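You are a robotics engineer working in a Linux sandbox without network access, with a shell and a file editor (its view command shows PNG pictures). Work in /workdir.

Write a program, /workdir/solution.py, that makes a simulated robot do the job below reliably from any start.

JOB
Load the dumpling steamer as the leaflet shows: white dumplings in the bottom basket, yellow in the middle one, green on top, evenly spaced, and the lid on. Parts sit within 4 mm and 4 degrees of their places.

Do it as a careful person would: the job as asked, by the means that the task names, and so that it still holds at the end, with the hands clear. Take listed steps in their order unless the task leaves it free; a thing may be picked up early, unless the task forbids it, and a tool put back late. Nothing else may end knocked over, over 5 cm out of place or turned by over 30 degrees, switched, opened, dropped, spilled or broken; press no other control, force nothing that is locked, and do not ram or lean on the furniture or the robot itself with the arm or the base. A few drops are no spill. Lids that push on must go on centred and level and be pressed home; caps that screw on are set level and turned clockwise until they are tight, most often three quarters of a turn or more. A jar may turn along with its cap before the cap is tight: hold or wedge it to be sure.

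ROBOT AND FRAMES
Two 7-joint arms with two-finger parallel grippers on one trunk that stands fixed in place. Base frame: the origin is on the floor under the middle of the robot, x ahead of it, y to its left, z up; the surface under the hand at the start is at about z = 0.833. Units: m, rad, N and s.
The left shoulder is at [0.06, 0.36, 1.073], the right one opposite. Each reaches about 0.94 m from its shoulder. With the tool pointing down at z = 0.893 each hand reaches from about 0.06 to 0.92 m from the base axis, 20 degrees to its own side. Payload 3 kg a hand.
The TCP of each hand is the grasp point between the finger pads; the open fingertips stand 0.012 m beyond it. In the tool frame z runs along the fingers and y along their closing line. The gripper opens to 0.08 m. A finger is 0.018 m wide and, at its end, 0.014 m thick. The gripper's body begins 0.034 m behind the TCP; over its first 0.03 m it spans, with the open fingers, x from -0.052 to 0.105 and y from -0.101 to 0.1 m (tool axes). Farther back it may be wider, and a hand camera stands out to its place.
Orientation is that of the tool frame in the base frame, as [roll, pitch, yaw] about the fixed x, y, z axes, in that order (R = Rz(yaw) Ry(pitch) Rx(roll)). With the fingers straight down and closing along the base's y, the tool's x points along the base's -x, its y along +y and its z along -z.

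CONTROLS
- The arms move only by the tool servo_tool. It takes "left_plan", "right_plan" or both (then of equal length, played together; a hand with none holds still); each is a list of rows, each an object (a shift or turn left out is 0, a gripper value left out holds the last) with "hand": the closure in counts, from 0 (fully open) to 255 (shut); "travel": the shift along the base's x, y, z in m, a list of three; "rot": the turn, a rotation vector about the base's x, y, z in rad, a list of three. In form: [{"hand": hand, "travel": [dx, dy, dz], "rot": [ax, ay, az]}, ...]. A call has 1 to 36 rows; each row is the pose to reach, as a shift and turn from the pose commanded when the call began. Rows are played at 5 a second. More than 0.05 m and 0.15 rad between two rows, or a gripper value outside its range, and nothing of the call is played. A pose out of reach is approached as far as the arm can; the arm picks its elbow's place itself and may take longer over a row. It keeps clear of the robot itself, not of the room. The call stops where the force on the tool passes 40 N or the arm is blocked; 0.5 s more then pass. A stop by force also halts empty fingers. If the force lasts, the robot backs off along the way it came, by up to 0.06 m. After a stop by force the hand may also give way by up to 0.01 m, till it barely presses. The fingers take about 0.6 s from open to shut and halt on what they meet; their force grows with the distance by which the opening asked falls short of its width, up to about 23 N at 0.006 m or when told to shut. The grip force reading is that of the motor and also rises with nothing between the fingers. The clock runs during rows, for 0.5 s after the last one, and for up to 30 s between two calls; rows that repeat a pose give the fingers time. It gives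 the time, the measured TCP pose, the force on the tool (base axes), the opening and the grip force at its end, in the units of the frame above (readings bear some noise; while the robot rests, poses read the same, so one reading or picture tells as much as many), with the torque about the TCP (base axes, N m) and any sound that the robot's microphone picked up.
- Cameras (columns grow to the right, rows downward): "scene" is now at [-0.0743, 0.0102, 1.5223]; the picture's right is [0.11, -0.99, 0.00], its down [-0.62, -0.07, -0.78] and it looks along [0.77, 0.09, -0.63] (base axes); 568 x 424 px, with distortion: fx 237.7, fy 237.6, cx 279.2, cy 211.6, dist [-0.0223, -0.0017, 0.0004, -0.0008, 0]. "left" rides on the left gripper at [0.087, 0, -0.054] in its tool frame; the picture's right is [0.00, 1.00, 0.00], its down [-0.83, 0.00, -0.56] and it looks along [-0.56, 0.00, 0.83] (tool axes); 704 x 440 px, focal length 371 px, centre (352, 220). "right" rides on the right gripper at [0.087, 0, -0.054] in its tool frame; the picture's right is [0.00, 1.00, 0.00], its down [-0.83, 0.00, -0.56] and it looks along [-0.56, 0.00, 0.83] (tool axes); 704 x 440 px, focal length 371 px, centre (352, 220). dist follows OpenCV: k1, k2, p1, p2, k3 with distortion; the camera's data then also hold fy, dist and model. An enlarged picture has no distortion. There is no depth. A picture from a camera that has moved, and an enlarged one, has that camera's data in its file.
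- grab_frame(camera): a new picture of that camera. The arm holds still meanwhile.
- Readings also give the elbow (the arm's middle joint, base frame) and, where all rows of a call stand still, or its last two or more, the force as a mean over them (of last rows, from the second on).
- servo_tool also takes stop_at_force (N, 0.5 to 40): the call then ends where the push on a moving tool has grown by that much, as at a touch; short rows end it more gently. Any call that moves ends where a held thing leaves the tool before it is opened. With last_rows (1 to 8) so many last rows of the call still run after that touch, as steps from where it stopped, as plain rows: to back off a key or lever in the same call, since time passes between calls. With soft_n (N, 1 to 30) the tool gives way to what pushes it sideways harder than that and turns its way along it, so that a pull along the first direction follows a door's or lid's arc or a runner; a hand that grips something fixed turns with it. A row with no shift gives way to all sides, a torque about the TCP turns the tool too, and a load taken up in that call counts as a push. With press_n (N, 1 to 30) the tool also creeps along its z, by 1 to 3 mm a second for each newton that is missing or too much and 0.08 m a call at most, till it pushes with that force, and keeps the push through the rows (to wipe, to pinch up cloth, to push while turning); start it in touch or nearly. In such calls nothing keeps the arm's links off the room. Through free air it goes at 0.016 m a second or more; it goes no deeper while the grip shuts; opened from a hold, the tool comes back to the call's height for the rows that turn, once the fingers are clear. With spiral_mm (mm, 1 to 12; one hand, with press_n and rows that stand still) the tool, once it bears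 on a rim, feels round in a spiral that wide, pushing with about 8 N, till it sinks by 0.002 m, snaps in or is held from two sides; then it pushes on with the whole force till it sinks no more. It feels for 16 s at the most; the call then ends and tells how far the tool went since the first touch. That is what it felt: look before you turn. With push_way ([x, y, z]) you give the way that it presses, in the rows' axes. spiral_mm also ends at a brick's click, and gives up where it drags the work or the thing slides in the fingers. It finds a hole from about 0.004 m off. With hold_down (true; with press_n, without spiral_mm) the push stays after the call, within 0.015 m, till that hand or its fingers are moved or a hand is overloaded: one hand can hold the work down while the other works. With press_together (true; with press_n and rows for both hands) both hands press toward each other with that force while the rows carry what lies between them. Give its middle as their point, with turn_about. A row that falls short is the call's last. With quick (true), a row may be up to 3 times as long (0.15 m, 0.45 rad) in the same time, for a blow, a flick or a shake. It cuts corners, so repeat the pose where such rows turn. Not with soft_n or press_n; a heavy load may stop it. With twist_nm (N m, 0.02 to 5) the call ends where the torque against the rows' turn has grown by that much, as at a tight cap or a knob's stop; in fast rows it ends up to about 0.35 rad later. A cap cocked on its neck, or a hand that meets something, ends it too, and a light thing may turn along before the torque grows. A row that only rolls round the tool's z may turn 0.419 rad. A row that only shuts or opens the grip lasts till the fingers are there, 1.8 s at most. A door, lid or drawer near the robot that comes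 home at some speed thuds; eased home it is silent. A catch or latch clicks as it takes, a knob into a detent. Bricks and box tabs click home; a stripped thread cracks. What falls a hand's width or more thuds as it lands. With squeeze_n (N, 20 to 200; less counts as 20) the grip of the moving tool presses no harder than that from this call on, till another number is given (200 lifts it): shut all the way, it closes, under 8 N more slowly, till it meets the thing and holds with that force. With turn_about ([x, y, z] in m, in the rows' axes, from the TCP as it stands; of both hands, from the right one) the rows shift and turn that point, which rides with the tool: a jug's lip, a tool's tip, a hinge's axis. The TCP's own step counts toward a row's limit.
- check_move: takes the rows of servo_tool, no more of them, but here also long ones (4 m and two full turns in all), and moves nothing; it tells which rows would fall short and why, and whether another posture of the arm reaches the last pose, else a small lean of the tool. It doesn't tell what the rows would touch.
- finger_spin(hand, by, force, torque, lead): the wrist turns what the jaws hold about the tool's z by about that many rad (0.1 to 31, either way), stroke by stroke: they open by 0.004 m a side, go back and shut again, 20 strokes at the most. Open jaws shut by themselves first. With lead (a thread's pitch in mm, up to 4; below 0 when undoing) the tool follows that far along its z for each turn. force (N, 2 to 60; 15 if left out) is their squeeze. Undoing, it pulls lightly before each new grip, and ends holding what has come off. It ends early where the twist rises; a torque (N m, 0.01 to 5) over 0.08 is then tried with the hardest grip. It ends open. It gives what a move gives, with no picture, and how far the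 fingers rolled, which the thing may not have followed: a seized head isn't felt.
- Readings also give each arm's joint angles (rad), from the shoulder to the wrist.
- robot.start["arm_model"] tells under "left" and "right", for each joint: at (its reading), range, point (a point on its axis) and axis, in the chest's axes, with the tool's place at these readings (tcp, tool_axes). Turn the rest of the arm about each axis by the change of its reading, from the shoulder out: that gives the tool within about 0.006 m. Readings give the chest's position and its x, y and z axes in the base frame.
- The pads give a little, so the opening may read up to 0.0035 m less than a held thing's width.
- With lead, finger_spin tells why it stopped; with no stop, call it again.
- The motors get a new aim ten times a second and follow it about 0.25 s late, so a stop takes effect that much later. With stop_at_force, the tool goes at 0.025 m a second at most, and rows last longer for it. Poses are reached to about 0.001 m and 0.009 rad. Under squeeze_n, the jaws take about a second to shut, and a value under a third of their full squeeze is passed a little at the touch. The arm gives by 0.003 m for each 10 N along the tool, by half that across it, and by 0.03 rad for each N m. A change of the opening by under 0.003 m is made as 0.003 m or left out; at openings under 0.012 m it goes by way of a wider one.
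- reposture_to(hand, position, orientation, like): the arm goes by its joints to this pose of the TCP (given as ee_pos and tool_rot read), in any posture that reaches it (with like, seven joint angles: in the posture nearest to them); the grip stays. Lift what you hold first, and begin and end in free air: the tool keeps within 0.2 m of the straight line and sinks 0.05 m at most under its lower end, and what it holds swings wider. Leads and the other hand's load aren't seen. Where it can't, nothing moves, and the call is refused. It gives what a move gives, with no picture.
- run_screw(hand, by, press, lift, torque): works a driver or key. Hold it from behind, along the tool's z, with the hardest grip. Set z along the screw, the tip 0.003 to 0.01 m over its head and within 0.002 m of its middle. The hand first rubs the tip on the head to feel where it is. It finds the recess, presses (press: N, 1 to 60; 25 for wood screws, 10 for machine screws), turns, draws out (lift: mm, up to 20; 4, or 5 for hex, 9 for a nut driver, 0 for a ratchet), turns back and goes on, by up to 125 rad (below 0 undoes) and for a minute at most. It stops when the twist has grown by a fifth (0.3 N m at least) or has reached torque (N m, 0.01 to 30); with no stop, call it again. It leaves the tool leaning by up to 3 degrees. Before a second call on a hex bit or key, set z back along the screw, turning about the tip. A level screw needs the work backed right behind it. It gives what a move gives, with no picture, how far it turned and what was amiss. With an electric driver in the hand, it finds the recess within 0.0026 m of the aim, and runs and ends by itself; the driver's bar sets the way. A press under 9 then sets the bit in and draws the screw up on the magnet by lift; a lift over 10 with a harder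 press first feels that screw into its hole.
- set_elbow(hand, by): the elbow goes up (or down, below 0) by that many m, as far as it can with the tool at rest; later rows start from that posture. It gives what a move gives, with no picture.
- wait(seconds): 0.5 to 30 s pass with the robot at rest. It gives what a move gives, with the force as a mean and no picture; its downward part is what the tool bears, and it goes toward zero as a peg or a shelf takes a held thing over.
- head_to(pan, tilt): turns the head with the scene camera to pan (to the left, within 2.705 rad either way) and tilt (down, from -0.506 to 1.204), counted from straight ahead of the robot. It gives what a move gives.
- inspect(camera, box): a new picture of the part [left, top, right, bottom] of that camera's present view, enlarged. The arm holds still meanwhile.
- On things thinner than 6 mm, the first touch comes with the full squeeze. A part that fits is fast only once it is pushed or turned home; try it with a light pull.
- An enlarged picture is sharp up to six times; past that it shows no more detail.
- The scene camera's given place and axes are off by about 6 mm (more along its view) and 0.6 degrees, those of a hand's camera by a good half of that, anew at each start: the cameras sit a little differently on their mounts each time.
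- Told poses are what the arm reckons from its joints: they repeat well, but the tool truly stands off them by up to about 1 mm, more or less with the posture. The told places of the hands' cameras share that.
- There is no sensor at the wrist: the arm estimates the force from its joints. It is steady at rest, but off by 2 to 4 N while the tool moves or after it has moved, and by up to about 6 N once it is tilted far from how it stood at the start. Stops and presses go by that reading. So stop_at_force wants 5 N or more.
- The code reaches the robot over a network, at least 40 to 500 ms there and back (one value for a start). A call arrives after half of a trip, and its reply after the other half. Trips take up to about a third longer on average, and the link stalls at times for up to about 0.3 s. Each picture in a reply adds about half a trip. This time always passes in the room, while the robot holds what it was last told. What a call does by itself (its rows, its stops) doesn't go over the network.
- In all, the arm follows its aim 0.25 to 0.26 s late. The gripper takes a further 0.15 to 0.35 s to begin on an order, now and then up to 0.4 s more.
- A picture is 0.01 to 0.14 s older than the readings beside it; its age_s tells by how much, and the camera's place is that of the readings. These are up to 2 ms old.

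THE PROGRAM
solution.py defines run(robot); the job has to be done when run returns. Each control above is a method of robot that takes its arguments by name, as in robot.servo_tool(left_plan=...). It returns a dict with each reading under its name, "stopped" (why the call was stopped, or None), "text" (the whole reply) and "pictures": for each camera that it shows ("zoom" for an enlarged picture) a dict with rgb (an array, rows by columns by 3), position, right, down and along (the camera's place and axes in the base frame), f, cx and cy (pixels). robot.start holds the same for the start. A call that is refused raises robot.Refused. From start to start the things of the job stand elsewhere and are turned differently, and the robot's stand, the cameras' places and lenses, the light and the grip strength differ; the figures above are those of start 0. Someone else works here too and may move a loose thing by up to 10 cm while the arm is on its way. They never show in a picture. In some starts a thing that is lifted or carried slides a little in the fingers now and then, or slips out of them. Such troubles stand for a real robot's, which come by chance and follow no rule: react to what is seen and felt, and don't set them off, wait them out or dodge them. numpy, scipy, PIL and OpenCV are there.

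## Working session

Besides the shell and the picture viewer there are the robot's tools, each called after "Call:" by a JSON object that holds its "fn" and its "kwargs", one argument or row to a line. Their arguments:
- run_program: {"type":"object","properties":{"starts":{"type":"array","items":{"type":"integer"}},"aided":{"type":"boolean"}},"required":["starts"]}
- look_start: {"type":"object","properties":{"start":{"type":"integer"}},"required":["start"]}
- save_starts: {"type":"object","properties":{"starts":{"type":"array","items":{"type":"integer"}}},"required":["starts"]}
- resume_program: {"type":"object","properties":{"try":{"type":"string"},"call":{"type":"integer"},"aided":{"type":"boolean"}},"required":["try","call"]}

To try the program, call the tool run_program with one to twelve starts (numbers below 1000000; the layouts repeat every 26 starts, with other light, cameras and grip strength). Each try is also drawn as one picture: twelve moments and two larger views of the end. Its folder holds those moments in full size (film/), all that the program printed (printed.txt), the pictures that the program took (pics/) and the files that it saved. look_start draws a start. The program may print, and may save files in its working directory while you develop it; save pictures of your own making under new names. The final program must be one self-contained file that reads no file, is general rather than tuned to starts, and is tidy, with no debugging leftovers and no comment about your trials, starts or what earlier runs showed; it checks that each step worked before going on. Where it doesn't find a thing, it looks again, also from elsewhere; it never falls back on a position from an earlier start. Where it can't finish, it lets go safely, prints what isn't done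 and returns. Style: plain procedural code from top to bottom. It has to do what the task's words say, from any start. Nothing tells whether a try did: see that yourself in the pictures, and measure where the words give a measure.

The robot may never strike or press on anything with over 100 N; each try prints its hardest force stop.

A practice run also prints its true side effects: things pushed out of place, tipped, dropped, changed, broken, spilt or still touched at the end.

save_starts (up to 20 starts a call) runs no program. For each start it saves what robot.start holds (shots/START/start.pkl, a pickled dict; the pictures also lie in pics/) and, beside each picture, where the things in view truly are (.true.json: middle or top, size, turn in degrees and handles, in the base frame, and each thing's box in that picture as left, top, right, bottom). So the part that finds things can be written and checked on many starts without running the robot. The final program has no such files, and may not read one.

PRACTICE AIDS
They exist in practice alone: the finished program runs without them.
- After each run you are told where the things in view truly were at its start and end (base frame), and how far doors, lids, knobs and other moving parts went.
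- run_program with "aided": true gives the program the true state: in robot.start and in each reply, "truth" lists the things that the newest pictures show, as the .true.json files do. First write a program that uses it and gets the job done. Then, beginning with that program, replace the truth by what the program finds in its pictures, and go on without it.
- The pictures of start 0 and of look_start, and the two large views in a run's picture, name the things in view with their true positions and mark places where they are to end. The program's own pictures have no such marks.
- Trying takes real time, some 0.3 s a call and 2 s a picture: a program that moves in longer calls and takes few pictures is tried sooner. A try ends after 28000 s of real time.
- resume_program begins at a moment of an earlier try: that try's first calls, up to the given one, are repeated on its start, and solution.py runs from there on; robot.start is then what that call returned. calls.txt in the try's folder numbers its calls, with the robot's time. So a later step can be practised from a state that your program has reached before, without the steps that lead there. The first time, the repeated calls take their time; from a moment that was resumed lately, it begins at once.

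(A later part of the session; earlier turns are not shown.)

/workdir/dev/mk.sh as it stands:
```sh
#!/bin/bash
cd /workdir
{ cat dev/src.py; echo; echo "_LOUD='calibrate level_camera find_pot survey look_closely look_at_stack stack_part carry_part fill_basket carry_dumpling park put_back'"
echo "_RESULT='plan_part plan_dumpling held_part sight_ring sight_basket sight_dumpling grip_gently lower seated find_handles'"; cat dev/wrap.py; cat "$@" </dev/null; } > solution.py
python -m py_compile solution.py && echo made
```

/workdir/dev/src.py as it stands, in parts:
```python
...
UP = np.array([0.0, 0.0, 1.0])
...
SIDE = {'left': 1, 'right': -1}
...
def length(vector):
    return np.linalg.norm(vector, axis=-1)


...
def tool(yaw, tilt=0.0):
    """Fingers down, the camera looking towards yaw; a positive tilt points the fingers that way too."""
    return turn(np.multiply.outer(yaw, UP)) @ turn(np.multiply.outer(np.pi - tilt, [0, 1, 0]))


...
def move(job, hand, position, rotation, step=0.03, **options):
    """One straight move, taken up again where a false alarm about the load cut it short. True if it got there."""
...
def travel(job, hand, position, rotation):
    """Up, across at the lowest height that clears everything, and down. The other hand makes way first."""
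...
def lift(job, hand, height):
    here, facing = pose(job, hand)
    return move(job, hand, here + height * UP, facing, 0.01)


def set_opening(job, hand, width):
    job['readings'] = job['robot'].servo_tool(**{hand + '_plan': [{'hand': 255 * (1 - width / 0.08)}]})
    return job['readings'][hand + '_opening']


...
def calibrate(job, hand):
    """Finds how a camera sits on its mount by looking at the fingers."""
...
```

```bash
cd /workdir/runs && for d in 005_start0 006_start0 007_start0 008_start15 009_start15 010_start15 011_start15 012_start11; do echo "== $d"; head -c 1900 $d/printed.txt | cut -c1-170; echo; done; ls 012_start11 ../scratch
```

```text
== 005_start0
left go [0.8  0.14 1.12] -> [0.7996, 0.1399, 1.1203] [3.14, 0.618, -3.14] None [] 2.1
{'name': 'steamer leaflet', 'centre': [1.08, 0.159, 0.966], 'size': [0.42, 0.193, 0.265], 'yaw': -84.0, 'tilt': 0, 'foot_top_z': [0.833, 1.098]}
left go [0.6  0.23 1.02] -> [0.6003, 0.2303, 1.0208] [-3.138, 0.005, 3.141] None [] 11.0
left go [0.52 0.23 0.96] -> [0.5198, 0.2306, 0.9593] [-3.137, 0.595, -3.136] None [] 14.3
left go [0.52 0.23 1.1 ] -> [0.5193, 0.2287, 1.1] [-3.141, 0.0, 3.134] None [] 18.2
left go [0.7   0.065 1.06 ] -> [0.7005, 0.0656, 1.0603] [3.133, -0.297, -3.138] None [] 20.4
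left go [0.55 0.35 1.15] -> [0.5499, 0.3506, 1.1496] [-3.138, -0.001, -3.142] None [] 24.1
right go [ 0.76 -0.19  0.96] -> [0.7592, -0.1898, 0.9607] [-3.14, 0.601, 3.138] None [] 26.5
right go [ 0.48 -0.19  0.96] -> [0.4801, -0.1901, 0.9597] [3.14, 0.602, -3.138] None [] 29.8
right go [ 0.48 -0.19  0.9 ] -> [0.4796, -0.1906, 0.8999] [3.141, 0.599, -3.137] None [] 33.0
right go [ 0.48 -0.19  1.  ] -> [0.4801, -0.1895, 1.0005] [-3.141, 0.002, 3.138] None [] 35.9
right go [ 0.666 -0.122  1.   ] -> [0.6667, -0.1225, 0.9996] [-3.138, -0.305, 3.138] None [] 37.7

== 006_start0
right grip 90 asked 0.0518 -> 0.0521 0.0 [0.3, 0.2, 0.3] None 1.7
right go [ 0.6   -0.188  0.92 ] -> [0.5998, -0.189, 0.9201] [3.141, 0.0, 3.14] None [] 4.5
right go [ 0.6   -0.188  0.857] -> [0.5999, -0.1879, 0.8575] [3.141, 0.0, 3.14] None [] 6.9
right grip 120 asked 0.0424 -> 0.042 0.1 [-0.5, -0.2, -0.6] None 9.8
right grip 130 asked 0.0392 -> 0.039 0.0 [-0.4, -0.2, -0.6] None 11.2
right grip 134 asked 0.0380 -> 0.039 0.0 [-0.3, -0.3, -0.4] None 12.6
right grip 138 asked 0.0367 -> 0.0363 0.0 [-0.6, 0.2, -1.1] None 14.0
right grip 141 asked 0.0358 -> 0.0363 0.2 [-0.6, 0.3, -0.9] None 20.2
right grip 144 asked 0.0348 -> 0.0331 2.6 [-0.6, 0.3, -1.1] stopped in row 2 (right hand): the held thing left the tool; the commanded pose is now the measured one 21.5
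right grip 147 asked 0.0339 -> 0.034 1.5 [-0.6, 0.2, -0.9] stopped in row 3 (right hand): the held thing left the tool; the commanded pose is now the measured one 23.6
right grip 150 asked 0.0329 -> 0.0295 13.6 [-0.6, 0.4, -0.9] stopped in row 3 (right hand): the held thing left the tool; the commanded pose is now the measured one 24.9
time_s: 24.9
left_ee_pos: [0.5465, 0.1748, 1.1364]
left_tool_rot: [-3.141, 0.0, 3.14]
left_wrist_force: [1.4, -1.0, 0.4]
left_mean force: [1.45, -0.93, 0.27]
left_ft_torque: [0.14, 0.13, 0.03]
left_opening: 0.08
left_finger_force: 0.0
left_joint angles: [0.26, -0.122, 0.099, 2.04, 0.012, 1.223, 0.353]
left_elbow: [0.0991, 0.3412, 1.397]
right_ee_pos: [0.5999, -0.1873, 0.8568]
right_tool_rot: [3.141, 0.0, 3.14]
right_wrist_force: [-0.6, 0.4, -0.9]
right_mean force: [-0.62, 0.27, -0.87]
right_ft_torque: [-0.09, 0.05, 0.01]
right_opening: 0.0295
right_finger_force: 13.6
right_joint angles: [0.18, 0.387, 0.127, 2.161, -0.086, 0.599, 0.37]
right_elbow: [0.25, -0.3152, 1.335]
right joints allow a turn about the tool's z of: [2.443, -4.538]
chest position: [0.0, -0.0, 1.0729]
chest axes: [[1

== 007_start0
left grip 124 asked 0.0411 -> 0.041 0.1 [0.0, 0.1, 0.0] None 1.5
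left go [0.58 0.15 1.05] -> [0.5797, 0.1497, 1.0503] [-3.141, -0.002, -3.141] None [] 2.9
right go [ 0.58 -0.05  1.1 ] -> [0.581, -0.0498, 1.1] [-3.137, 0.902, -1.566] None [] 6.6
left go [0.58 0.15 1.  ] -> [0.5806, 0.1497, 1.0005] [-3.141, 0.0, -3.141] None [] 7.8
left go [0.58 0.15 1.  ] -> [0.58, 0.1498, 1.0001] [-3.14, 0.004, -1.567] None [] 12.5
left go [0.58 0.15 1.  ] -> [0.5798, 0.1498, 1.0] [3.135, -0.003, 3.137] None [] 17.2
left go [0.58 0.15 1.  ] -> [0.5801, 0.1497, 0.9994] [-3.135, -0.005, 1.566] None [] 20.6
left go [0.55 0.3  1.1 ] -> [0.5495, 0.3003, 1.1003] [3.14, 0.004, -3.135] None [] 25.4
right go [ 0.58 -0.15  1.05] -> [0.5806, -0.1496, 1.0509] [3.136, -0.003, 3.14] None [] 29.1
--- yellow dumpling [0.6, -0.122, 0.855] 34.5 16
right grip 110 asked 0.0455 -> 0.046 0.2 [-0.9, 0.1, -1.4] None 30.9
right go [ 0.6   -0.122  0.91 ] -> [0.6003, -0.1225, 0.909] [-3.136, 0.0, -3.138] None [] 32.6
right go [ 0.6   -0.122  0.857] -> [0.5996, -0.1216, 0.8582] [3.138, -0.002, -3.14] None [] 34.0
right grip 145 asked 0.0345 -> 0.0348 1.4 [-1.2, 0.2, -0.7] None 35.4
0.0348 1.6
right go [ 0.6   -0.122  0.917] -> [0.5998, -0.1219, 0.9173] [3.136, 0.005, -3.14] None [] 38.6
0.0348 1.9
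right go [ 0.5   -0.122  0.957] -> [0.5003, -0.1215, 0.9564] [-3.138, 0.003, -3.14] None [] 40.0
0.0348 1.3
right go [ 0.6   -0.122  0.917] -> [0.6003, -0.1232, 0.9172] [-3.136, -0.009, -3.138] None [] 41.5
0.0348 1.4
Traceback (most recent call last):
  File "solution.py", line 69, in run
    r=robot.grab_frame(camera=h); print([(u['centre'],u['tilt'],u['size']) for u in r['truth'] if u['centre'][2]>0.88 

== 008_start15
--- white dumpling [0.617, -0.059, 0.855] 34.5 16
right grip 110 asked 0.0455 -> 0.0461 0.1 [0.1, 0.0, 0.0] None 1.6
right go [ 0.617 -0.059  0.91 ] -> [0.6172, -0.0587, 0.91] [3.141, -0.002, -3.14] None [] 4.2
right go [ 0.617 -0.059  0.857] -> [0.6174, -0.0594, 0.8576] [3.141, 0.0, -3.141] None [] 5.4
right grip 145 asked 0.0345 -> 0.0346 0.8 [0.2, -2.1, -0.7] None 6.4
0.0346 1.2
right go [ 0.617 -0.059  0.917] -> [0.6167, -0.0599, 0.8723] [3.141, 0.0, -3.14] stopped in row 1 (right hand): the held thing left the tool; the commanded pose is now th
0.0346 1.0
right go [ 0.517 -0.059  0.957] -> [0.5169, -0.0589, 0.9562] [3.141, 0.002, -3.141] None [] 10.2
0.0346 1.0
right go [ 0.617 -0.059  0.917] -> [0.6171, -0.0594, 0.9173] [-3.14, -0.004, -3.14] None [] 11.4
0.0346 1.6
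[([0.616, -0.06, 0.914], 0, [0.037, 0.037, 0.028])] [0.6171, -0.0594, 0.9173]
right go [ 0.617 -0.059  0.858] -> [0.6176, -0.0589, 0.8581] [-3.142, 0.0, -3.142] None [] 12.8
right grip 110 asked 0.0455 -> 0.0456 0.1 [-0.5, -0.7, 0.0] None 14.0
right go [ 0.617 -0.059  0.91 ] -> [0.6165, -0.0589, 0.9107] [-3.142, 0.0, -3.14] None [] 15.0
--- yellow dumpling [0.617, -0.125, 0.855] 33.5 16
right grip 110 asked 0.0455 -> 0.0456 0.1 [0.4, -0.9, 0.4] None 16.2
right go [ 0.617 -0.125  0.91 ] -> [0.6168, -0.1246, 0.9095] [3.14, 0.0, -3.142] None [] 17.2
right go [ 0.617 -0.125  0.857] -> [0.6172, -0.1248, 0.8577] [-3.142, 0.0, -3.14] None [] 18.4
right grip 148 asked 0.0336 -> 0.0341 1.8 [0.3, -1.6, 0.9] None 19.5
0.0341 1.3
right go [ 0.617 -0.125  0.917] -> [0.6166, -0.1247, 0.9166] [-3.142, 0.0, -3.14] None [] 22.3
0.0341 1.8
right go [ 0.517 -0.125  0.957] -> [0.5166, -0.1248, 0.9568] [3.14, 0.004, 3.138] None [] 23.5
0.0341 2.0
right go [ 0.617 -0.125  0.917] -> [0.6176, -0.1257, 0.9175] [-3.14, -0.007, -3.14] None [] 24.7
0.0341 1.3
[([0.618, -0.126, 0.915], 0, [0.037, 0.037, 0.02

== 009_start15
right grip 110 asked 0.0455 -> 0.0461 0.1 [-0.2, 0.1, -0.1] None 1.2
AIR (2.2, 33.1, 0.1, '') (3.3, 33.1, 0.0)
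right grip 110 asked 0.0455 -> 0.0461 0.1 [-0.2, 0.2, -0.3] None 4.5
AIR (5.7, 33.1, 0.0, '') (6.8, 33.1, 0.0)
right grip 110 asked 0.0455 -> 0.0461 0.0 [0.0, 0.1, -0.2] None 8.0
AIR (9.1, 33.1, 0.0, '') (10.2, 33.1, 0.1)
right grip 110 asked 0.0455 -> 0.0461 0.0 [-0.3, 0.1, -0.1] None 11.4
AIR (12.8, 33.1, 0.0, '') (13.9, 33.1, 0.0)
right grip 110 asked 0.0455 -> 0.0461 0.0 [-0.5, 0.3, -0.5] None 14.9
AIR (15.9, 33.1, 0.0, '') (17.0, 33.1, 0.0)
right grip 110 asked 0.0455 -> 0.0461 0.1 [-0.6, -0.1, -0.4] None 18.2
AIR (19.8, 33.1, 0.1, '') (20.9, 33.1, 0.1)
right grip 110 asked 0.0455 -> 0.0461 0.0 [-0.7, 0.2, -0.3] None 22.1
AIR (23.3, 33.1, 0.1, '') (24.4, 33.1, 0.1)
right grip 110 asked 0.0455 -> 0.0461 0.0 [-0.7, -0.1, -0.2] None 25.6
AIR (27.1, 33.1, 0.1, '') (28.2, 33.1, 0.0)
right grip 110 asked 0.0455 -> 0.0461 0.0 [-0.6, 0.2, -0.4] None 29.4
right go [ 0.618 -0.191  0.91 ] -> [0.6178, -0.1912, 0.9103] [-3.14, -0.002, -3.14] None [] 31.6
right go [ 0.618 -0.191  0.858] -> [0.618, -0.1909, 0.858] [3.141, 0.0, -3.14] None [] 32.8
right grip 110 asked 0.0455 -> 0.0461 0.1 [-0.6, -0.6, 0.5] None 33.6
DUMP 110 (35.0, 32.9, 3.2, '') (36.1, 32.9, 3.0)
right go [ 0.618 -0.191  0.858] -> [0.6179, -0.1911, 0.858] [3.141, 0.0, -3.14] None [] 36.9
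right grip 110 asked 0.0455 -> 0.0458 0.1 [-0.8, -0.6, 0.4] None 38.1
DUMP 110 (39.9, 32.4, 2.4, ' the held thing left') (41.0, 32.9, 3.0)
right go [ 0.618 -0.191  0.858] -> [0.6179, -0.191, 0.8584] [3.141, 0.0, -3.14] None [] 41.8
right grip 110 asked 0.0455 -> 0.0458 0.1 [-0.3, -0.9, 0.3] None 42.8
DUMP 110 (43.8, 33.6, 2.4, '') (44.9, 33.6, 2.1)
right go [ 0.618 -0.191  0.858] -> [0.6178, -0.191, 0.8585] [3.141, 0.0, -3.14] None [] 45.7
right grip 110 asked 0.0455 -> 0.0456 0.1 [-0.4, -1.0, 0.2] None 46.7
DUMP 110 (

== 010_start15
right go [ 0.618 -0.191  0.91 ] -> [0.6185, -0.1907, 0.9106] [-3.14, -0.002, -3.14] None [] 3.4
right go [ 0.618 -0.191  0.859] -> [0.6179, -0.1911, 0.8584] [3.141, 0.0, -3.14] None [] 4.6
MODE 145 34.6/1.0 35.0/1.4 34.3/2.4 34.6/1.4 35.0/1.4 33.8/1.7! 33.8/2.2! 33.8/2.4! 34.3/2.0 34.6/1.5 35.0/1.6 34.1/1.4! 34.6/1.1 28.8/10.6! 34.8/1.3 33.6/2.0 33.6/2.2 34
right go [ 0.618 -0.191  0.91 ] -> [0.6176, -0.1912, 0.9104] [3.141, 0.0, -3.14] None [] 62.6
right go [ 0.684 -0.19   0.91 ] -> [0.6849, -0.19, 0.91] [3.141, -0.002, -3.14] None [] 64.5
right go [ 0.684 -0.19   0.859] -> [0.683, -0.1905, 0.8586] [3.141, 0.0, -3.14] None [] 65.7
MODE 148 34.1/2.2 34.1/2.4 33.6/1.2! 33.4/0.0! 34.3/1.5 34.1/2.6 34.3/2.5 34.1/2.5 33.6/8.2 33.8/1.0 33.4/6.7 33.8/1.8 32.6/22.8! 34.1/1.4 28.6/12.2! 33.8/2.1 28.6/12.7! 
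right go [ 0.684 -0.19   0.91 ] -> [0.6837, -0.1901, 0.9094] [3.141, 0.002, -3.14] None [] 124.1
right go [ 0.75  -0.189  0.91 ] -> [0.7505, -0.189, 0.9101] [-3.142, -0.002, -3.14] None [] 125.9
right go [ 0.75  -0.189  0.859] -> [0.7499, -0.1885, 0.8599] [3.142, 0.002, -3.14] None [] 127.1
MODE ramp148 33.8/1.6 33.8/1.5 33.8/2.3 33.8/1.6 33.8/1.6 33.8/1.4 33.8/1.5 33.8/1.9 33.6/1.4! 33.6/1.7! 33.6/1.8! 33.6/1.5! 33.6/1.8! 33.6/1.6! 33.6/1.8! 33.6/2.0! 33.6/
right go [ 0.75  -0.189  0.91 ] -> [0.7501, -0.1884, 0.9102] [3.14, 0.0, -3.139] None [] 216.0
right go [ 0.617 -0.125  0.91 ] -> [0.6164, -0.1252, 0.9091] [3.142, 0.004, -3.142] None [] 218.3
right go [ 0.617 -0.125  0.859] -> [0.6176, -0.1252, 0.8603] [3.142, 0.0, -3.14] None [] 219.5
MODE two 34.3/1.8! 34.1/1.0! 34.6/1.4 34.1/2.0! 34.6/1.2 34.3/1.7! 34.8/1.5 34.1/1.4! 34.6/1.6 33.8/1.1! 34.3/1.4 28.6/11.0! 34.3/0.7 28.3/11.3

== 011_start15
AIR 37 -> 36.5 : 37.0/0.0 37.0/0.0 37.0/0.2 37.0/0.0 37.0/0.1
AIR 37 -> 36.1 : 37.0/0.0 37.0/0.1 37.0/0.1 37.0/0.0 37.0/0.0
AIR 37 -> 35.9 : 37.0/0.0 37.0/0.0 37.0/0.1 37.0/0.1 37.0/0.0
AIR 37 -> 35.7 : 37.0/0.1 37.0/0.0 37.0/0.0 37.0/0.1 37.0/0.0
AIR 37 -> 35.5 : 37.0/0.0 37.0/0.1 37.0/0.1 37.0/0.0 37.0/0.1
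AIR 37 -> 35.3 : 37.0/0.1 37.0/0.1 37.0/0.0 37.0/0.2 37.0/0.1
AIR 37 -> 35.0 : 37.0/0.1 34.1/0.1 34.1/0.1 34.1/0.0 34.1/0.1
AIR 37 -> 34.5 : 37.0/0.0 34.1/0.1 34.1/0.1 34.1/0.0 34.1/0.0
AIR 37 -> 34.1 : 37.0/0.0 34.1/0.0 34.1/0.0 34.1/0.0 34.1/0.1
AIR 37 -> 33.8 : 37.0/0.2 34.1/0.0 34.1/0.1 34.1/0.1 34.1/0.1
STEPS [(np.float64(40.0), '40.1/0.1'), (np.float64(39.5), '40.1/0.1'), (np.float64(39.0), '40.1/0.0'), (np.float64(38.5), '40.1/0.1'), (np.float64(38.0), '37.0/0.0'), (np
RAMP 35.5 37.0/0.0 37.0/0.1
RAMP 35 34.1/0.0 34.1/0.0
RAMP 34.5 34.1/0.1 34.1/0.1
RAMP 34 35.0/0.0 35.0/0.0
RAMP 33.5 33.8/0.1 33.8/0.0
RAMP 33 31.9/0.1 31.9/0.1
RAMP 32.5 32.9/0.1 32.9/0.1
right go [ 0.793 -0.203  1.   ] -> [0.7925, -0.2021, 0.9998] [3.14, 0.004, 1.841] None [] 120.4
right go [ 0.793 -0.203  1.   ] -> [0.7927, -0.2031, 1.0] [3.14, 0.0, 0.829] None [] 123.1
right go [ 0.893 -0.203  0.95 ] -> [0.7929, -0.204, 0.9998] [3.14, 0.0, 0.827] None [] 123.9
right go [ 0.893 -0.203  0.874] -> [0.7935, -0.2035, 0.9996] [3.14, -0.009, 0.827] None [] 125.0
KNOB 25 25.0/0.0 25.0/0.0 25.0/0.0
KNOB 24.5 24.0/0.0 24.0/0.0 24.

== 012_start11
right go [ 0.671 -0.329  0.91 ] -> [0.6705, -0.3288, 0.9101] [-3.142, -0.002, -3.141] None [] 3.5
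right go [ 0.671 -0.329  0.859] -> [0.6715, -0.3284, 0.8591] [-3.142, 0.0, -3.141] None [] 4.8
MODE 37>35 34.7/2.0! 34.7/1.2! 34.3/1.6! 34.7/0.7! 34.3/1.4! 34.7/1.9! 34.3/1.2! 34.7/1.9! 34.3/1.4! 34.7/1.2! 34.3/1.7! 34.7/1.2! 34.3/1.5! 34.7/1.6! 34.3/1.8! 34.7/2.0!
right go [ 0.671 -0.329  0.91 ] -> [0.6713, -0.3293, 0.9103] [-3.142, 0.0, -3.141] None [] 107.8
right go [ 0.605 -0.324  0.91 ] -> [0.6041, -0.3243, 0.9094] [-3.142, 0.003, -3.142] None [] 109.5
right go [ 0.605 -0.324  0.859] -> [0.6057, -0.3233, 0.8595] [3.141, 0.0, 3.141] None [] 110.7
MODE 38>36 37.8/0.1 37.8/0.1 37.8/0.0 37.8/0.1 37.8/0.1 37.8/0.1 37.8/0.1 37.8/0.1 37.8/0.0 37.8/0.0 37.8/0.1 37.8/0.0 37.8/0.1 37.8/0.1 37.8/0.0 37.8/0.0 37.8/0.1 37.8/0
right go [ 0.605 -0.324  0.91 ] -> [0.6049, -0.3248, 0.909] [3.141, 0.0, 3.141] None [] 201.0
right go [ 0.742 -0.268  0.91 ] -> [0.7413, -0.2682, 0.9108] [-3.14, -0.003, 3.141] None [] 203.1
right go [ 0.742 -0.268  0.859] -> [0.7424, -0.2675, 0.8584] [3.141, -0.002, 3.141] None [] 204.3
MODE ramp 33.9/1.7! 28.3/12.2! 34.7/0.0 35.7/0.0 35.7/0.1 35.7/0.0 35.7/0.0 35.7/0.0 32.9/1.6 34.3/1.0 34.7/0.0 34.7/0.1 35.7/0.0 35.7/0.2 35.7/0.1 32.9/2.0 34.3/0.1 34.3
right go [ 0.742 -0.268  0.91 ] -> [0.7422, -0.2682, 0.9095] [3.142, -0.002, 3.141] None [] 306.9
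right go [ 0.676 -0.263  0.91 ] -> [0.6757, -0.2634, 0.9103] [3.142, 0.002, 3.141] None [] 308.8
right go [ 0.676 -0.263  0.859] -> [0.6761, -0.2619, 0.8

../scratch:
a.png
base.py
d13
dump13.py
m.png
m1.png
m2.png
m3.png
mont.py
r1.py
rect.py
rp1.png
rp10.png
rp2.png
rp3.png
rp4.png
rp5.png
rp6.png
rp7.png
rp8.png
sheet.py
sheet0.png
sheet12.png
sheet24.png

012_start11:
calls.txt
film
film.png
pics
printed.txt
solution.py
```

```bash
cd /workdir/runs && for d in 010_start15 010_start8 012_start11 012_start25 012_start6; do echo "== $d"; python - "$d" <<'EOF'
import sys,re
for l in open(sys.argv[1]+'/printed.txt'):
    if l.startswith('MODE'):
        v=re.findall(r'([\d.]+)/([\d.]+)(!?)',l); print(l.split()[1],len(v),'big',[(a,b) for a,b,c in v if float(b)>4][:8],'empty',sum(float(b)<0.4 for a,b,c in v))
EOF
done; sed -n '/def run/,$p' 012_start11/solution.py | head -40; grep -il "broken\|dent" */*.txt | head
```

```text
== 010_start15
145 24 big [('28.8', '10.6'), ('33.1', '4.3')] empty 0
148 24 big [('33.6', '8.2'), ('33.4', '6.7'), ('32.6', '22.8'), ('28.6', '12.2'), ('28.6', '12.7'), ('30.7', '17.0')] empty 1
ramp148 24 big [] empty 0
two 24 big [('28.6', '11.0'), ('28.3', '11.3'), ('29.0', '11.4')] empty 0
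sq148 24 big [('34.6', '4.1'), ('34.1', '8.8')] empty 0
sq151 24 big [('27.6', '12.6')] empty 1
== 010_start8
145 24 big [] empty 0
148 24 big [('31.7', '4.6'), ('31.7', '4.8')] empty 0
ramp148 24 big [] empty 0
two 24 big [('28.3', '11.9')] empty 0
sq148 24 big [('27.9', '13.8'), ('29.7', '18.2')] empty 1
sq151 24 big [('27.2', '13.5')] empty 5
== 012_start11
37>35 30 big [] empty 0
38>36 30 big [] empty 30
ramp 30 big [('28.3', '12.2')] empty 24
44>35 30 big [('29.0', '12.0')] empty 16
wedge34 16 big [('34.7', '5.6'), ('34.7', '5.8'), ('28.0', '12.6'), ('30.1', '18.1')] empty 2
ramp+ 30 big [('28.0', '11.3')] empty 6
37>34 30 big [('28.3', '13.7'), ('28.3', '12.3'), ('28.0', '13.0'), ('28.0', '12.6'), ('28.0', '12.0'), ('28.0', '12.8'), ('28.0', '12.0'), ('28.0', '11.9')] empty 0
== 012_start25
37>35 30 big [] empty 0
38>36 30 big [] empty 26
ramp 30 big [] empty 26
44>35 30 big [] empty 15
wedge34 16 big [('27.3', '13.4'), ('31.0', '4.6')] empty 2
ramp+ 30 big [('27.9', '14.8')] empty 18
37>34 30 big [('27.6', '12.3'), ('27.0', '11.6'), ('27.3', '11.6')] empty 7
== 012_start6
37>35 30 big [('29.8', '10.8')] empty 27
38>36 30 big [] empty 30
ramp 30 big [('32.5', '18.3'), ('29.1', '11.4')] empty 1
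44>35 30 big [('34.2', '5.4'), ('31.0', '13.7'), ('30.6', '12.4'), ('31.7', '15.3'), ('34.4', '6.6'), ('33.6', '4.6'), ('32.3', '16.7'), ('33.4', '4.4')] empty 3
wedge34 16 big [('35.7', '4.7'), ('35.9', '5.3')] empty 6
ramp+ 30 big [] empty 10
37>34 30 big [('28.9', '11.2')] empty 27
def run(robot):
    S.last=robot.start
    h='right'
    def g(ws,**kw):
        r=robot.servo_tool(right_plan=[{'hand':255*(1-w/80)} for w in ws],**kw); S.last=r
        return '%.1f/%.1f%s'%(r[h+'_opening']*1000,r[h+'_finger_force'],'!' if r['stopped'] else '')
    def mv(zs,**kw):
        r=robot.servo_tool(right_plan=[{'travel':[0,0,z]} for z in zs],**kw); S.last=r
        return '%.1f/%.1f%s(%.1f)'%(r[h+'_opening']*1000,r[h+'_finger_force'],'!' if r['stopped'] else '',r[h+'_wrist_force'][2])
    ds=[t for t in robot.start['truth'] if 'dumpling' in t['name'] and 'board' not in t['name'] and t['centre'][2]>0.853]
    ds.sort(key=lambda t:t['centre'][1])
    modes=[('37>35',37,[35]),('38>36',38,[36]),('ramp',44,[42,40,38.5,37,36,35,34.3]),('44>35',44,[35]),('wedge34',None,None),('ramp+',44,[42,40,38.5,37,36,35,34.3,34.3,34.3,34.3,34.3]),('37>34',37,[34])]
    for t,(name,pre,cs) in zip(ds,modes):
        x,y,_=t['centre']; z=0.841+0.018
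        g([46])
        go(robot,h,[x,y,0.91],DOWN)
        go(robot,h,[x,y,z],DOWN,step=0.02)
        out=[]
        if pre is None:
            for k in range(8):
                g([44]); go(robot,h,[x,y,z+0.02],DOWN); g([34])
                out.append(mv(list(-np.arange(1,11)*0.002)))
                out.append(mv([0.01,0.02,0.01,0.001]))
        else:
            for k in range(30):
                if pre!=44: g([pre])
                out.append(g(cs))
                g([44])
        print('MODE',name,' '.join(out))
        g([46])
        go(robot,h,[x,y,0.91],DOWN)
```

```bash
cd /workdir/dev && cat > x1.py <<'EOF'

def _run(robot):
    job = {'robot': robot, 'readings': robot.start, 'busy': set(SIDE), 'load': [],
           'cameras': {hand: {'shifts': [], 'mount': np.zeros(6)} for hand in SIDE},
           'things': [], 'mistakes': [], 'board': None, 'stack': [], 'handles': None, 'inside': [], 'front': None}
    h = 'right'
    calibrate(job, h)
    ds = [t for t in robot.start['truth'] if 'dumpling' in t['name'] and 'board' not in t['name'] and t['centre'][2] > 0.853 and t['tilt'] < 3]
    ds.sort(key=lambda t: t['centre'][1])
    R = tool(np.radians(45))
    def truth():
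        return [t for t in robot.grab_frame(camera=h)['truth'] if 'dumpling' in t['name'] and 'board' not in t['name']]
    out = open('exp.txt', 'w')
    for t, first in zip(ds, (0.0366, 0.0372, 0.0378, 0.0384)):
        c = np.r_[t['centre'][:2], 0.859]
        set_opening(job, h, 0.046); travel(job, h, c + 0.05 * UP, R); move(job, h, c, R, 0.01)
        res = []
        for k in range(24):
            a = set_opening(job, h, first); b = set_opening(job, h, a - 0.0022); f = job['readings'][h + '_finger_force']
            res.append('%.1f>%.1f/%.1f' % (a * 1e3, b * 1e3, f))
            if k == 23:
                lift(job, h, 0.04); move(job, h, c + [-0.03, 0.03, 0.05], R, 0.03); move(job, h, c + 0.04 * UP, R, 0.03)
                T = min(truth(), key=lambda t: length(np.array(t['centre']) - c)); res.append('LIFT %.3f' % (T['centre'][2] - 0.855))
                move(job, h, c, R, 0.01)
            set_opening(job, h, 0.044)
        print(t['name'], t['centre'], first, ' '.join(res), file=out, flush=True)
        lift(job, h, 0.05)
    for t, height in zip(ds[4:], (0.05, 0.1, 0.15, 0.22)):
        T = min(truth(), key=lambda u: length(np.array(u['centre']) - t['centre']))
        if length(np.array(T['centre']) - t['centre']) > 0.004: continue
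        c = np.r_[t['centre'][:2], 0.859]
        set_opening(job, h, 0.046); travel(job, h, c + 0.05 * UP, R); move(job, h, c, R, 0.01)
        set_opening(job, h, set_opening(job, h, 0.0372) - 0.0022)
        lift(job, h, 0.05)
        spot = np.array([0.70, -0.48, 0.851 + height]); travel(job, h, spot, tool(0.5, 0.15))
        before = truth()
        robot.servo_tool(right_plan=[{'travel': [0, 0.01 * k, 0], **({'hand': 110} if k == 2 else {})} for k in range(1, 9)])
        job['readings'] = robot.wait(seconds=2)
        travel(job, h, spot * [1, 1, 0] + [-0.05, 0.03, 1.1], tool(0.0, -0.4))
        print('DROP', height, t['name'], [(u['name'][:3], u['centre'], u['tilt']) for u in truth() if u['centre'][2] < 0.8535 or u['tilt'] > 3], file=out, flush=True)
EOF
./mk.sh dev/x1.py
```

```text
made
```

Call:
{"fn": "run_program", "kwargs": {
  "starts": [11,15,6,8,25,2],
  "aided": true
}}

```text
start 11: the program ran to its end; ended at 468 s after 391 calls; force stops 0; side effects: none; picture: runs/018_start11/film.png
truly, at the start (base frame, m): bamboo basket middle [0.665, 0.13, 0.861], turned -90.0 degrees; white dumpling middle [0.615, -0.193, 0.855], turned -94.0 degrees; white dumpling middle [0.676, -0.263, 0.855], turned -54.0 degrees; white dumpling middle [0.759, -0.377, 0.851], turned 70.0 degrees; bamboo basket middle [0.84, 0.13, 0.861], turned -55.0 degrees; yellow dumpling middle [0.61, -0.259, 0.855], turned -94.0 degrees; yellow dumpling middle [0.671, -0.329, 0.855], turned -54.0 degrees; yellow dumpling middle [0.746, -0.202, 0.855], turned -14.0 degrees; bamboo basket middle [0.789, 0.281, 0.861], turned -15.0 degrees; green dumpling middle [0.605, -0.324, 0.855], turned -94.0 degrees; green dumpling middle [0.681, -0.198, 0.855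], turned -54.0 degrees; green dumpling middle [0.742, -0.268, 0.855], turned -14.0 degrees; bamboo lid middle [0.899, -0.266, 0.854], turned 123.0 degrees; dumpling board middle [0.676, -0.263, 0.837], turned -94.0 degrees; steamer pot middle [0.76, -0.035, 0.868], turned 0.0 degrees
truly, at the end (base frame, m): bamboo basket middle [0.665, 0.13, 0.861], turned -90.0 degrees; white dumpling middle [0.833, -0.386, 0.847], turned -36.0 degrees; white dumpling middle [0.676, -0.263, 0.855], turned -54.0 degrees; white dumpling middle [0.739, -0.381, 0.847], turned 97.0 degrees; bamboo basket middle [0.84, 0.13, 0.861], turned -55.0 degrees; yellow dumpling middle [0.94, -0.427, 0.847], turned -141.0 degrees; yellow dumpling middle [0.669, -0.33, 0.855], turned -54.0 degrees; yellow dumpling middle [0.74, -0.423, 0.847], turned 34.0 degrees; bamboo basket middle [0.789, 0.281, 0.861], turned -15.0 degrees; green dumpling middle [0.605, -0.324, 0.855], turned -95.0 degrees; green dumpling middle [0.782, -0.358, 0.847], turned 165.0 degrees; green dumpling middle [0.742, -0.268, 0.855], turned -13.0 degrees; bamboo lid middle [0.899, -0.266, 0.854], turned 123.0 degrees; dumpling board middle [0.676, -0.263, 0.837], turned -94.0 degrees
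truly, parts that move: middle fridge door turns from 0 (shut) to 105 (open) degrees: 0 at the start, 0 to 0 on the way, 0 at the end
calls 391 time 467.8 cpu 1

start 15: the program ran to its end; ended at 485 s after 392 calls; force stops 0; side effects: none; picture: runs/018_start15/film.png
truly, at the start (base frame, m): bamboo basket middle [0.665, 0.23, 0.861], turned -90.0 degrees; white dumpling middle [0.617, -0.059, 0.855], turned -89.0 degrees; white dumpling middle [0.683, -0.124, 0.855], turned -49.0 degrees; white dumpling middle [0.75, -0.189, 0.855], turned -9.0 degrees; bamboo basket middle [0.84, 0.23, 0.861], turned -55.0 degrees; yellow dumpling middle [0.617, -0.125, 0.855], turned -89.0 degrees; yellow dumpling middle [0.684, -0.19, 0.855], turned -49.0 degrees; yellow dumpling middle [0.749, -0.057, 0.855], turned -9.0 degrees; bamboo basket middle [0.766, 0.386, 0.861], turned -20.0 degrees; green dumpling middle [0.618, -0.191, 0.855], turned -89.0 degrees; green dumpling middle [0.683, -0.058, 0.855], turned -49.0 degrees; green dumpling middle [0.749, -0.123, 0.855], turned -9.0 degrees; bamboo lid middle [0.893, -0.203, 0.854], turned 105.0 degrees; steamer pot middle [0.76, 0.065, 0.868], turned 0.0 degrees; dumpling board middle [0.683, -0.124, 0.837], turned -89.0 degrees
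truly, at the end (base frame, m): bamboo basket middle [0.665, 0.23, 0.861], turned -90.0 degrees; white dumpling middle [0.837, -0.275, 0.847], turned -173.0 degrees; white dumpling middle [0.813, -0.408, 0.847], turned -70.0 degrees; white dumpling middle [0.75, -0.19, 0.855], turned -9.0 degrees; bamboo basket middle [0.84, 0.23, 0.861], turned -55.0 degrees; yellow dumpling middle [0.618, -0.126, 0.855], turned -89.0 degrees; yellow dumpling middle [0.685, -0.19, 0.855], turned -49.0 degrees; yellow dumpling middle [0.749, -0.057, 0.855], turned -9.0 degrees; bamboo basket middle [0.766, 0.386, 0.861], turned -20.0 degrees; green dumpling middle [0.619, -0.191, 0.855], turned -89.0 degrees; green dumpling middle [0.812, -0.252, 0.847], turned -76.0 degrees; green dumpling middle [0.774, -0.421, 0.847], turned -48.0 degrees; bamboo lid middle [0.895, -0.202, 0.854], turned 105.0 degrees; dumpling board middle [0.683, -0.124, 0.837], turned -89.0 degrees
calls 392 time 484.5 cpu 1

start 6: the program ran to its end; ended at 547 s after 391 calls; force stops 1, the hardest at 40 N; side effects: none; picture: runs/018_start6/film.png
truly, at the start (base frame, m): bamboo basket middle [0.665, 0.13, 0.861], turned -90.0 degrees; white dumpling middle [0.676, -0.174, 0.855], turned -93.0 degrees; white dumpling middle [0.738, -0.244, 0.855], turned -53.0 degrees; white dumpling middle [0.816, -0.33, 0.855], turned 49.0 degrees; bamboo basket middle [0.867, 0.13, 0.861], turned -59.0 degrees; yellow dumpling middle [0.673, -0.24, 0.855], turned -93.0 degrees; yellow dumpling middle [0.735, -0.31, 0.855], turned -53.0 degrees; yellow dumpling middle [0.808, -0.181, 0.855], turned -13.0 degrees; bamboo basket middle [0.759, 0.282, 0.861], turned -18.0 degrees; green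 dumpling middle [0.669, -0.306, 0.855], turned -93.0 degrees; green dumpling middle [0.742, -0.178, 0.855], turned -53.0 degrees; green dumpling middle [0.804, -0.247, 0.855], turned -13.0 degrees; bamboo lid middle [0.977, -0.294, 0.854], turned -89.0 degrees; dumpling board middle [0.738, -0.244, 0.837], turned -93.0 degrees
truly, at the end (base frame, m): bamboo basket middle [0.665, 0.13, 0.861], turned -90.0 degrees; white dumpling middle [0.676, -0.174, 0.855], turned -93.0 degrees; white dumpling middle [0.795, -0.392, 0.847], turned -64.0 degrees; white dumpling middle [0.816, -0.33, 0.855], turned 50.0 degrees; bamboo basket middle [0.867, 0.13, 0.861], turned -59.0 degrees; yellow dumpling middle [0.798, -0.447, 0.847], turned 93.0 degrees; yellow dumpling middle [0.735, -0.309, 0.855], turned -52.0 degrees; yellow dumpling middle [0.808, -0.181, 0.855], turned -14.0 degrees; bamboo basket middle [0.759, 0.282, 0.861], turned -18.0 degrees; green dumpling middle [0.669, -0.306, 0.855], turned -95.0 degrees; green dumpling middle [0.866, -0.362, 0.847], turned -79.0 degrees; green dumpling middle [0.804, -0.247, 0.855], turned -13.0 degrees; bamboo lid middle [0.977, -0.294, 0.854], turned -89.0 degrees; dumpling board middle [0.738, -0.244, 0.837], turned -93.0 degrees
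calls 391 time 546.8 cpu 2

start 8: the program ran to its end; ended at 493 s after 376 calls; force stops 0; side effects: none; picture: runs/018_start8/film.png
truly, at the start (base frame, m): bamboo basket middle [0.665, 0.18, 0.861], turned -90.0 degrees; white dumpling middle [0.632, -0.162, 0.855], turned -99.0 degrees; white dumpling middle [0.688, -0.237, 0.855], turned -59.0 degrees; white dumpling middle [0.743, -0.312, 0.855], turned -19.0 degrees; bamboo basket middle [0.84, 0.18, 0.861], turned -55.0 degrees; yellow dumpling middle [0.622, -0.227, 0.855], turned -99.0 degrees; yellow dumpling middle [0.678, -0.302, 0.855], turned -59.0 degrees; yellow dumpling middle [0.763, -0.182, 0.855], turned -19.0 degrees; bamboo basket middle [0.752, 0.333, 0.861], turned -20.0 degrees; green dumpling middle [0.613, -0.292, 0.855], turned -99.0 degrees; green dumpling middle [0.698, -0.172, 0.855], turned -59.0 degrees; green dumpling middle [0.753, -0.247, 0.855], turned -19.0 degrees; bamboo lid middle [0.903, -0.223, 0.854], turned -78.0 degrees; steamer pot middle [0.76, 0.015, 0.868], turned 0.0 degrees; dumpling board middle [0.688, -0.237, 0.837], turned -99.0 degrees
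truly, at the end (base frame, m): bamboo basket middle [0.665, 0.18, 0.861], turned -90.0 degrees; white dumpling middle [0.632, -0.162, 0.855], turned -99.0 degrees; white dumpling middle [0.713, -0.283, 0.855], turned -58.0 degrees; white dumpling middle [0.743, -0.313, 0.855], turned -18.0 degrees; bamboo basket middle [0.84, 0.18, 0.861], turned -55.0 degrees; yellow dumpling middle [0.751, -0.407, 0.847], turned 4.0 degrees; yellow dumpling middle [0.679, -0.302, 0.855], turned -57.0 degrees; yellow dumpling middle [0.875, -0.343, 0.847], turned -25.0 degrees; bamboo basket middle [0.752, 0.333, 0.861], turned -20.0 degrees; green dumpling middle [0.614, -0.291, 0.855], turned -99.0 degrees; green dumpling middle [1.056, -0.464, 0.852], turned -1.0 degrees; green dumpling middle [0.754, -0.247, 0.855], turned -18.0 degrees; bamboo lid middle [0.903, -0.223, 0.854], turned -78.0 degrees; dumpling board middle [0.688, -0.237, 0.837], turned -99.0 degrees
truly, parts that move: middle fridge door turns from 0 (shut) to 105 (open) degrees: 0 at the start, 0 to 0 on the way, 0 at the end
calls 376 time 492.7 cpu 1

start 25: the program ran to its end; ended at 477 s after 391 calls; force stops 0; side effects: none; picture: runs/018_start25/film.png
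truly, at the start (base frame, m): bamboo basket middle [0.665, 0.18, 0.861], turned -90.0 degrees; white dumpling middle [0.642, -0.166, 0.855], turned -88.0 degrees; white dumpling middle [0.71, -0.23, 0.855], turned -48.0 degrees; white dumpling middle [0.778, -0.294, 0.855], turned -8.0 degrees; bamboo basket middle [0.84, 0.18, 0.861], turned -55.0 degrees; yellow dumpling middle [0.644, -0.232, 0.855], turned -88.0 degrees; yellow dumpling middle [0.712, -0.296, 0.855], turned -48.0 degrees; yellow dumpling middle [0.774, -0.162, 0.855], turned -8.0 degrees; bamboo basket middle [0.752, 0.333, 0.861], turned -20.0 degrees; green dumpling middle [0.648, -0.288, 0.855], turned 27.0 degrees; green dumpling middle [0.708, -0.164, 0.855], turned -48.0 degrees; green dumpling middle [0.776, -0.228, 0.855], turned -8.0 degrees; bamboo lid middle [0.918, -0.286, 0.854], turned 168.0 degrees; steamer pot middle [0.76, 0.015, 0.868], turned 0.0 degrees; dumpling board middle [0.71, -0.23, 0.837], turned -88.0 degrees
truly, at the end (base frame, m): bamboo basket middle [0.665, 0.18, 0.861], turned -90.0 degrees; white dumpling middle [0.775, -0.434, 0.847], turned 24.0 degrees; white dumpling middle [0.844, -0.343, 0.847], turned -38.0 degrees; white dumpling middle [0.778, -0.295, 0.855], turned -8.0 degrees; bamboo basket middle [0.84, 0.18, 0.861], turned -55.0 degrees; yellow dumpling middle [0.644, -0.231, 0.855], turned -89.0 degrees; yellow dumpling middle [0.712, -0.296, 0.855], turned -49.0 degrees; yellow dumpling middle [0.774, -0.162, 0.855], turned -8.0 degrees; bamboo basket middle [0.752, 0.333, 0.861], turned -20.0 degrees; green dumpling middle [0.648, -0.287, 0.855], turned 27.0 degrees; green dumpling middle [0.769, -0.472, 0.847], turned 147.0 degrees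; green dumpling middle [0.739, -0.43, 0.847], turned -155.0 degrees; bamboo lid middle [0.921, -0.284, 0.854], turned 168.0 degrees; dumpling board middle [0.71, -0.23, 0.837], turned -88.0 degrees
truly, parts that move: middle fridge door turns from 0 (shut) to 105 (open) degrees: 0 at the start, 0 to 0 on the way, 0 at the end
calls 391 time 476.8 cpu 1

start 2: the program ran to its end; ended at 517 s after 392 calls; force stops 0; side effects: none; picture: runs/018_start2/film.png
truly, at the start (base frame, m): bamboo basket middle [0.665, 0.18, 0.861], turned -90.0 degrees; white dumpling middle [0.614, -0.12, 0.855], turned -91.0 degrees; white dumpling middle [0.679, -0.187, 0.855], turned -51.0 degrees; white dumpling middle [0.743, -0.255, 0.855], turned -11.0 degrees; bamboo basket middle [0.84, 0.18, 0.861], turned -55.0 degrees; yellow dumpling middle [0.613, -0.186, 0.855], turned -91.0 degrees; yellow dumpling middle [0.677, -0.253, 0.855], turned -51.0 degrees; yellow dumpling middle [0.746, -0.123, 0.855], turned -11.0 degrees; bamboo basket middle [0.752, 0.333, 0.861], turned -20.0 degrees; green dumpling middle [0.611, -0.252, 0.855], turned -91.0 degrees; green dumpling middle [0.68, -0.121, 0.855], turned -51.0 degrees; green dumpling middle [0.745, -0.189, 0.855], turned -11.0 degrees; bamboo lid middle [0.937, -0.3, 0.854], turned 52.0 degrees; dumpling board middle [0.679, -0.187, 0.837], turned -91.0 degrees
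truly, at the end (base frame, m): bamboo basket middle [0.665, 0.18, 0.861], turned -90.0 degrees; white dumpling middle [0.614, -0.12, 0.855], turned -91.0 degrees; white dumpling middle [0.754, -0.445, 0.847], turned -7.0 degrees; white dumpling middle [0.742, -0.255, 0.855], turned -11.0 degrees; bamboo basket middle [0.84, 0.18, 0.861], turned -55.0 degrees; yellow dumpling middle [0.78, -0.419, 0.847], turned 19.0 degrees; yellow dumpling middle [0.676, -0.255, 0.855], turned -51.0 degrees; yellow dumpling middle [0.861, -0.193, 0.847], turned -10.0 degrees; bamboo basket middle [0.752, 0.333, 0.861], turned -20.0 degrees; green dumpling middle [0.61, -0.253, 0.855], turned -93.0 degrees; green dumpling middle [0.918, -0.324, 0.87], turned -52.0 degrees; green dumpling middle [0.744, -0.189, 0.855], turned -11.0 degrees; bamboo lid middle [0.94, -0.299, 0.854], turned 52.0 degrees; dumpling board middle [0.679, -0.187, 0.837], turned -91.0 degrees
truly, parts that move: middle fridge door turns from 0 (shut) to 105 (open) degrees: 0 at the start, 0 to 0 on the way, 0 at the end
calls 392 time 516.3 cpu 2
```

```bash
cd /workdir/runs && python - <<'EOF'
import glob,re,numpy as np
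A=[]
for d in sorted(glob.glob('018*')):
    for l in open(d+'/exp.txt'):
        if l.startswith('DROP'):
            v=eval(l[l.index('[('):]) if '[(' in l else []; print('  ',l[:24],[(n,c[:2],t) for n,c,t in v if t>3], len(v)); continue
        v=np.array(re.findall(r'([\d.]+)>([\d.]+)/([\d.]+)',l),float); A.append(v)
        print(d[4:],l[:5],re.search(r'\] ([\d.]+)',l).group(1),'first',np.unique(v[:,0]),'final %.1f-%.1f'%(np.percentile(v[:,1],15),v[:,1].max()),'f',np.percentile(v[:,2],[0,50,100]),'big',int((v[:,1]<33).sum()),l.split('LIFT')[1].strip())
A=np.vstack(A)
for lo in np.arange(36,39,0.3):
    v=A[(A[:,0]>=lo-1e-6)&(A[:,0]<lo+0.3-1e-6)]
    if len(v): print('%.1f'%lo,len(v),'blips',(v[:,2]>4).sum(),'median',np.median(v[:,1:],0))
EOF
grep -n "STOP" 018_start6/log.txt | grep -v "held thing" | cut -c1-200
```

```text
start11 yello 0.0366 first [36.  36.4 36.7 37.1] final 33.6-34.3 f [ 0.3   1.25 13.  ] big 1 0.038
start11 green 0.0372 first [36.7 37.1 37.4 37.8] final 34.1-35.0 f [ 0.2  1.1 13.3] big 1 0.040
start11 green 0.0378 first [37.4 37.8 38.1] final 34.7-35.3 f [0.2 1.  1.6] big 0 0.042
start11 white 0.0384 first [38.1 38.5 38.8] final 35.3-36.0 f [0.1  0.55 1.  ] big 0 0.040
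   DROP 0.05 yellow dumplin [('whi', [0.758, -0.378], 20)] 2
   DROP 0.1 yellow dumpling [('whi', [0.758, -0.377], 21), ('yel', [0.737, -0.423], 144)] 3
   DROP 0.15 green dumpling [('whi', [0.755, -0.377], 22), ('yel', [0.74, -0.423], 144), ('gre', [0.788, -0.376], 124)] 4
   DROP 0.22 white dumpling [('whi', [0.833, -0.386], 144), ('yel', [0.74, -0.423], 144), ('gre', [0.782, -0.358], 144)] 5
start15 green 0.0366 first [36.2 36.5 37.  37.2] final 34.1-34.6 f [0.9 1.5 2.3] big 0 0.039
start15 yello 0.0372 first [36.7 37.  37.4] final 34.3-34.8 f [0.6 1.1 2. ] big 0 0.040
start15 white 0.0378 first [37.2 37.4 37.7 37.9 38.2 38.4] final 34.8-35.5 f [0.6 1.  1.7] big 0 0.041
start15 yello 0.0384 first [37.9 38.2 38.4 38.6 38.9] final 35.5-36.0 f [0.  0.7 1.3] big 0 0.039
   DROP 0.05 white dumpling [] 1
   DROP 0.1 green dumpling  [('gre', [0.769, -0.424], 138)] 2
   DROP 0.15 white dumpling [('gre', [0.774, -0.421], 138)] 3
   DROP 0.22 green dumpling [('gre', [0.812, -0.252], 144), ('gre', [0.774, -0.421], 138)] 4
start2 white 0.0366 first [36.3 36.5 36.7 37.  37.2] final 34.2-34.7 f [1.1  1.45 2.5 ] big 0 0.040
start2 yello 0.0372 first [36.7 37.  37.4 37.6] final 34.4-35.1 f [0.2  1.25 1.7 ] big 0 0.038
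start2 green 0.0378 first [37.4 37.6 37.8 38.  38.2] final 35.0-35.7 f [0.3  0.95 1.5 ] big 0 0.039
start2 green 0.0384 first [37.8 38.  38.2 38.4 38.6 38.9] final 35.5-36.1 f [0.1 0.5 1.6] big 0 0.040
   DROP 0.05 white dumpling [('whi', [0.75, -0.443], 144)] 1
   DROP 0.1 yellow dumpling [('whi', [0.756, -0.444], 138), ('yel', [0.777, -0.413], 141)] 2
   DROP 0.15 yellow dumplin [('whi', [0.754, -0.445], 138), ('yel', [0.78, -0.419], 144)] 3
   DROP 0.22 green dumpling [('whi', [0.754, -0.445], 138), ('yel', [0.78, -0.419], 144), ('gre', [0.918, -0.324], 138)] 4
start25 yello 0.0366 first [36.3 36.6 36.9 37.2] final 33.5-34.4 f [0.2  0.85 1.6 ] big 0 0.041
start25 white 0.0372 first [36.6 36.9 37.2 37.5 37.8] final 34.1-35.0 f [0.  0.5 1.6] big 0 0.042
start25 green 0.0378 first [37.2 37.5 37.8 38.1] final 34.7-35.7 f [0.1  0.95 1.6 ] big 0 0.040
start25 yello 0.0384 first [37.8 38.1 38.4 38.7] final 35.3-36.0 f [0.2 0.7 1.1] big 0 0.041
   DROP 0.05 white dumpling [] 1
   DROP 0.1 green dumpling  [('gre', [0.76, -0.419], 144)] 2
   DROP 0.15 white dumpling [('whi', [0.784, -0.434], 144), ('gre', [0.754, -0.41], 138)] 3
   DROP 0.22 green dumpling [('whi', [0.775, -0.434], 144), ('gre', [0.769, -0.472], 144), ('gre', [0.739, -0.43], 137)] 4
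start6 white 0.0366 first [36.3 36.5 36.7 37. ] final 34.0-34.6 f [0.8 1.5 3.4] big 1 0.000
start6 yello 0.0372 first [36.7 36.9 37.  37.2 37.4 37.6] final 34.4-35.0 f [0.6 1.  1.8] big 0 0.039
start6 green 0.0378 first [37.2 37.4 37.6 37.8 38.2] final 35.0-35.5 f [0.1 1.  1.5] big 0 0.039
start6 green 0.0384 first [37.8 38.  38.2 38.4 38.6 38.8] final 35.3-35.9 f [0.1 0.6 1.1] big 0 0.039
   DROP 0.05 white dumpling [] 1
   DROP 0.1 yellow dumpling [('yel', [0.798, -0.447], 138)] 2
   DROP 0.15 yellow dumplin [('yel', [0.798, -0.447], 138)] 2
   DROP 0.22 green dumpling [('yel', [0.798, -0.447], 138)] 3
start8 white 0.0366 first [36.2 36.4 36.5 36.7 36.9 37.1] final 33.8-34.6 f [ 0.9   1.35 12.7 ] big 1 0.037
start8 yello 0.0372 first [36.7 36.9 37.1 37.3 37.4 37.6] final 34.1-34.9 f [ 0.2  1.1 11.8] big 1 0.000
start8 green 0.0378 first [37.3 37.4 37.6 38.  38.2] final 34.7-35.3 f [0.5  1.25 1.8 ] big 0 0.039
start8 green 0.0384 first [38.  38.2 38.3 38.5 38.7 38.9] final 35.3-35.8 f [0.1 0.6 1.2] big 0 0.039
   DROP 0.1 yellow dumpling [('yel', [0.751, -0.407], 138)] 1
   DROP 0.15 yellow dumplin [('yel', [0.751, -0.407], 138)] 2
   DROP 0.22 green dumpling [('yel', [0.751, -0.407], 138), ('gre', [1.056, -0.464], 87)] 3
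36.0 6 blips 0 median [34.1   1.75]
36.3 54 blips 2 median [34.    1.55]
36.6 59 blips 2 median [34.2  1.2]
36.9 79 blips 0 median [34.4  1.2]
37.2 105 blips 0 median [34.7  1.1]
37.5 44 blips 0 median [34.9  1. ]
37.8 71 blips 0 median [35.3  0.8]
38.1 60 blips 0 median [35.4  0.8]
38.4 56 blips 0 median [35.7  0.6]
38.7 42 blips 0 median [35.9  0.5]
369:364  502.3   . servo right 5 [ 0.8075 -0.1811  0.8677] 45/-0 open 45.4 ff 0.1 F [-0.2  0.2  1.6] STOP stopped in row 5 (right hand): the force on the tool passed   
```

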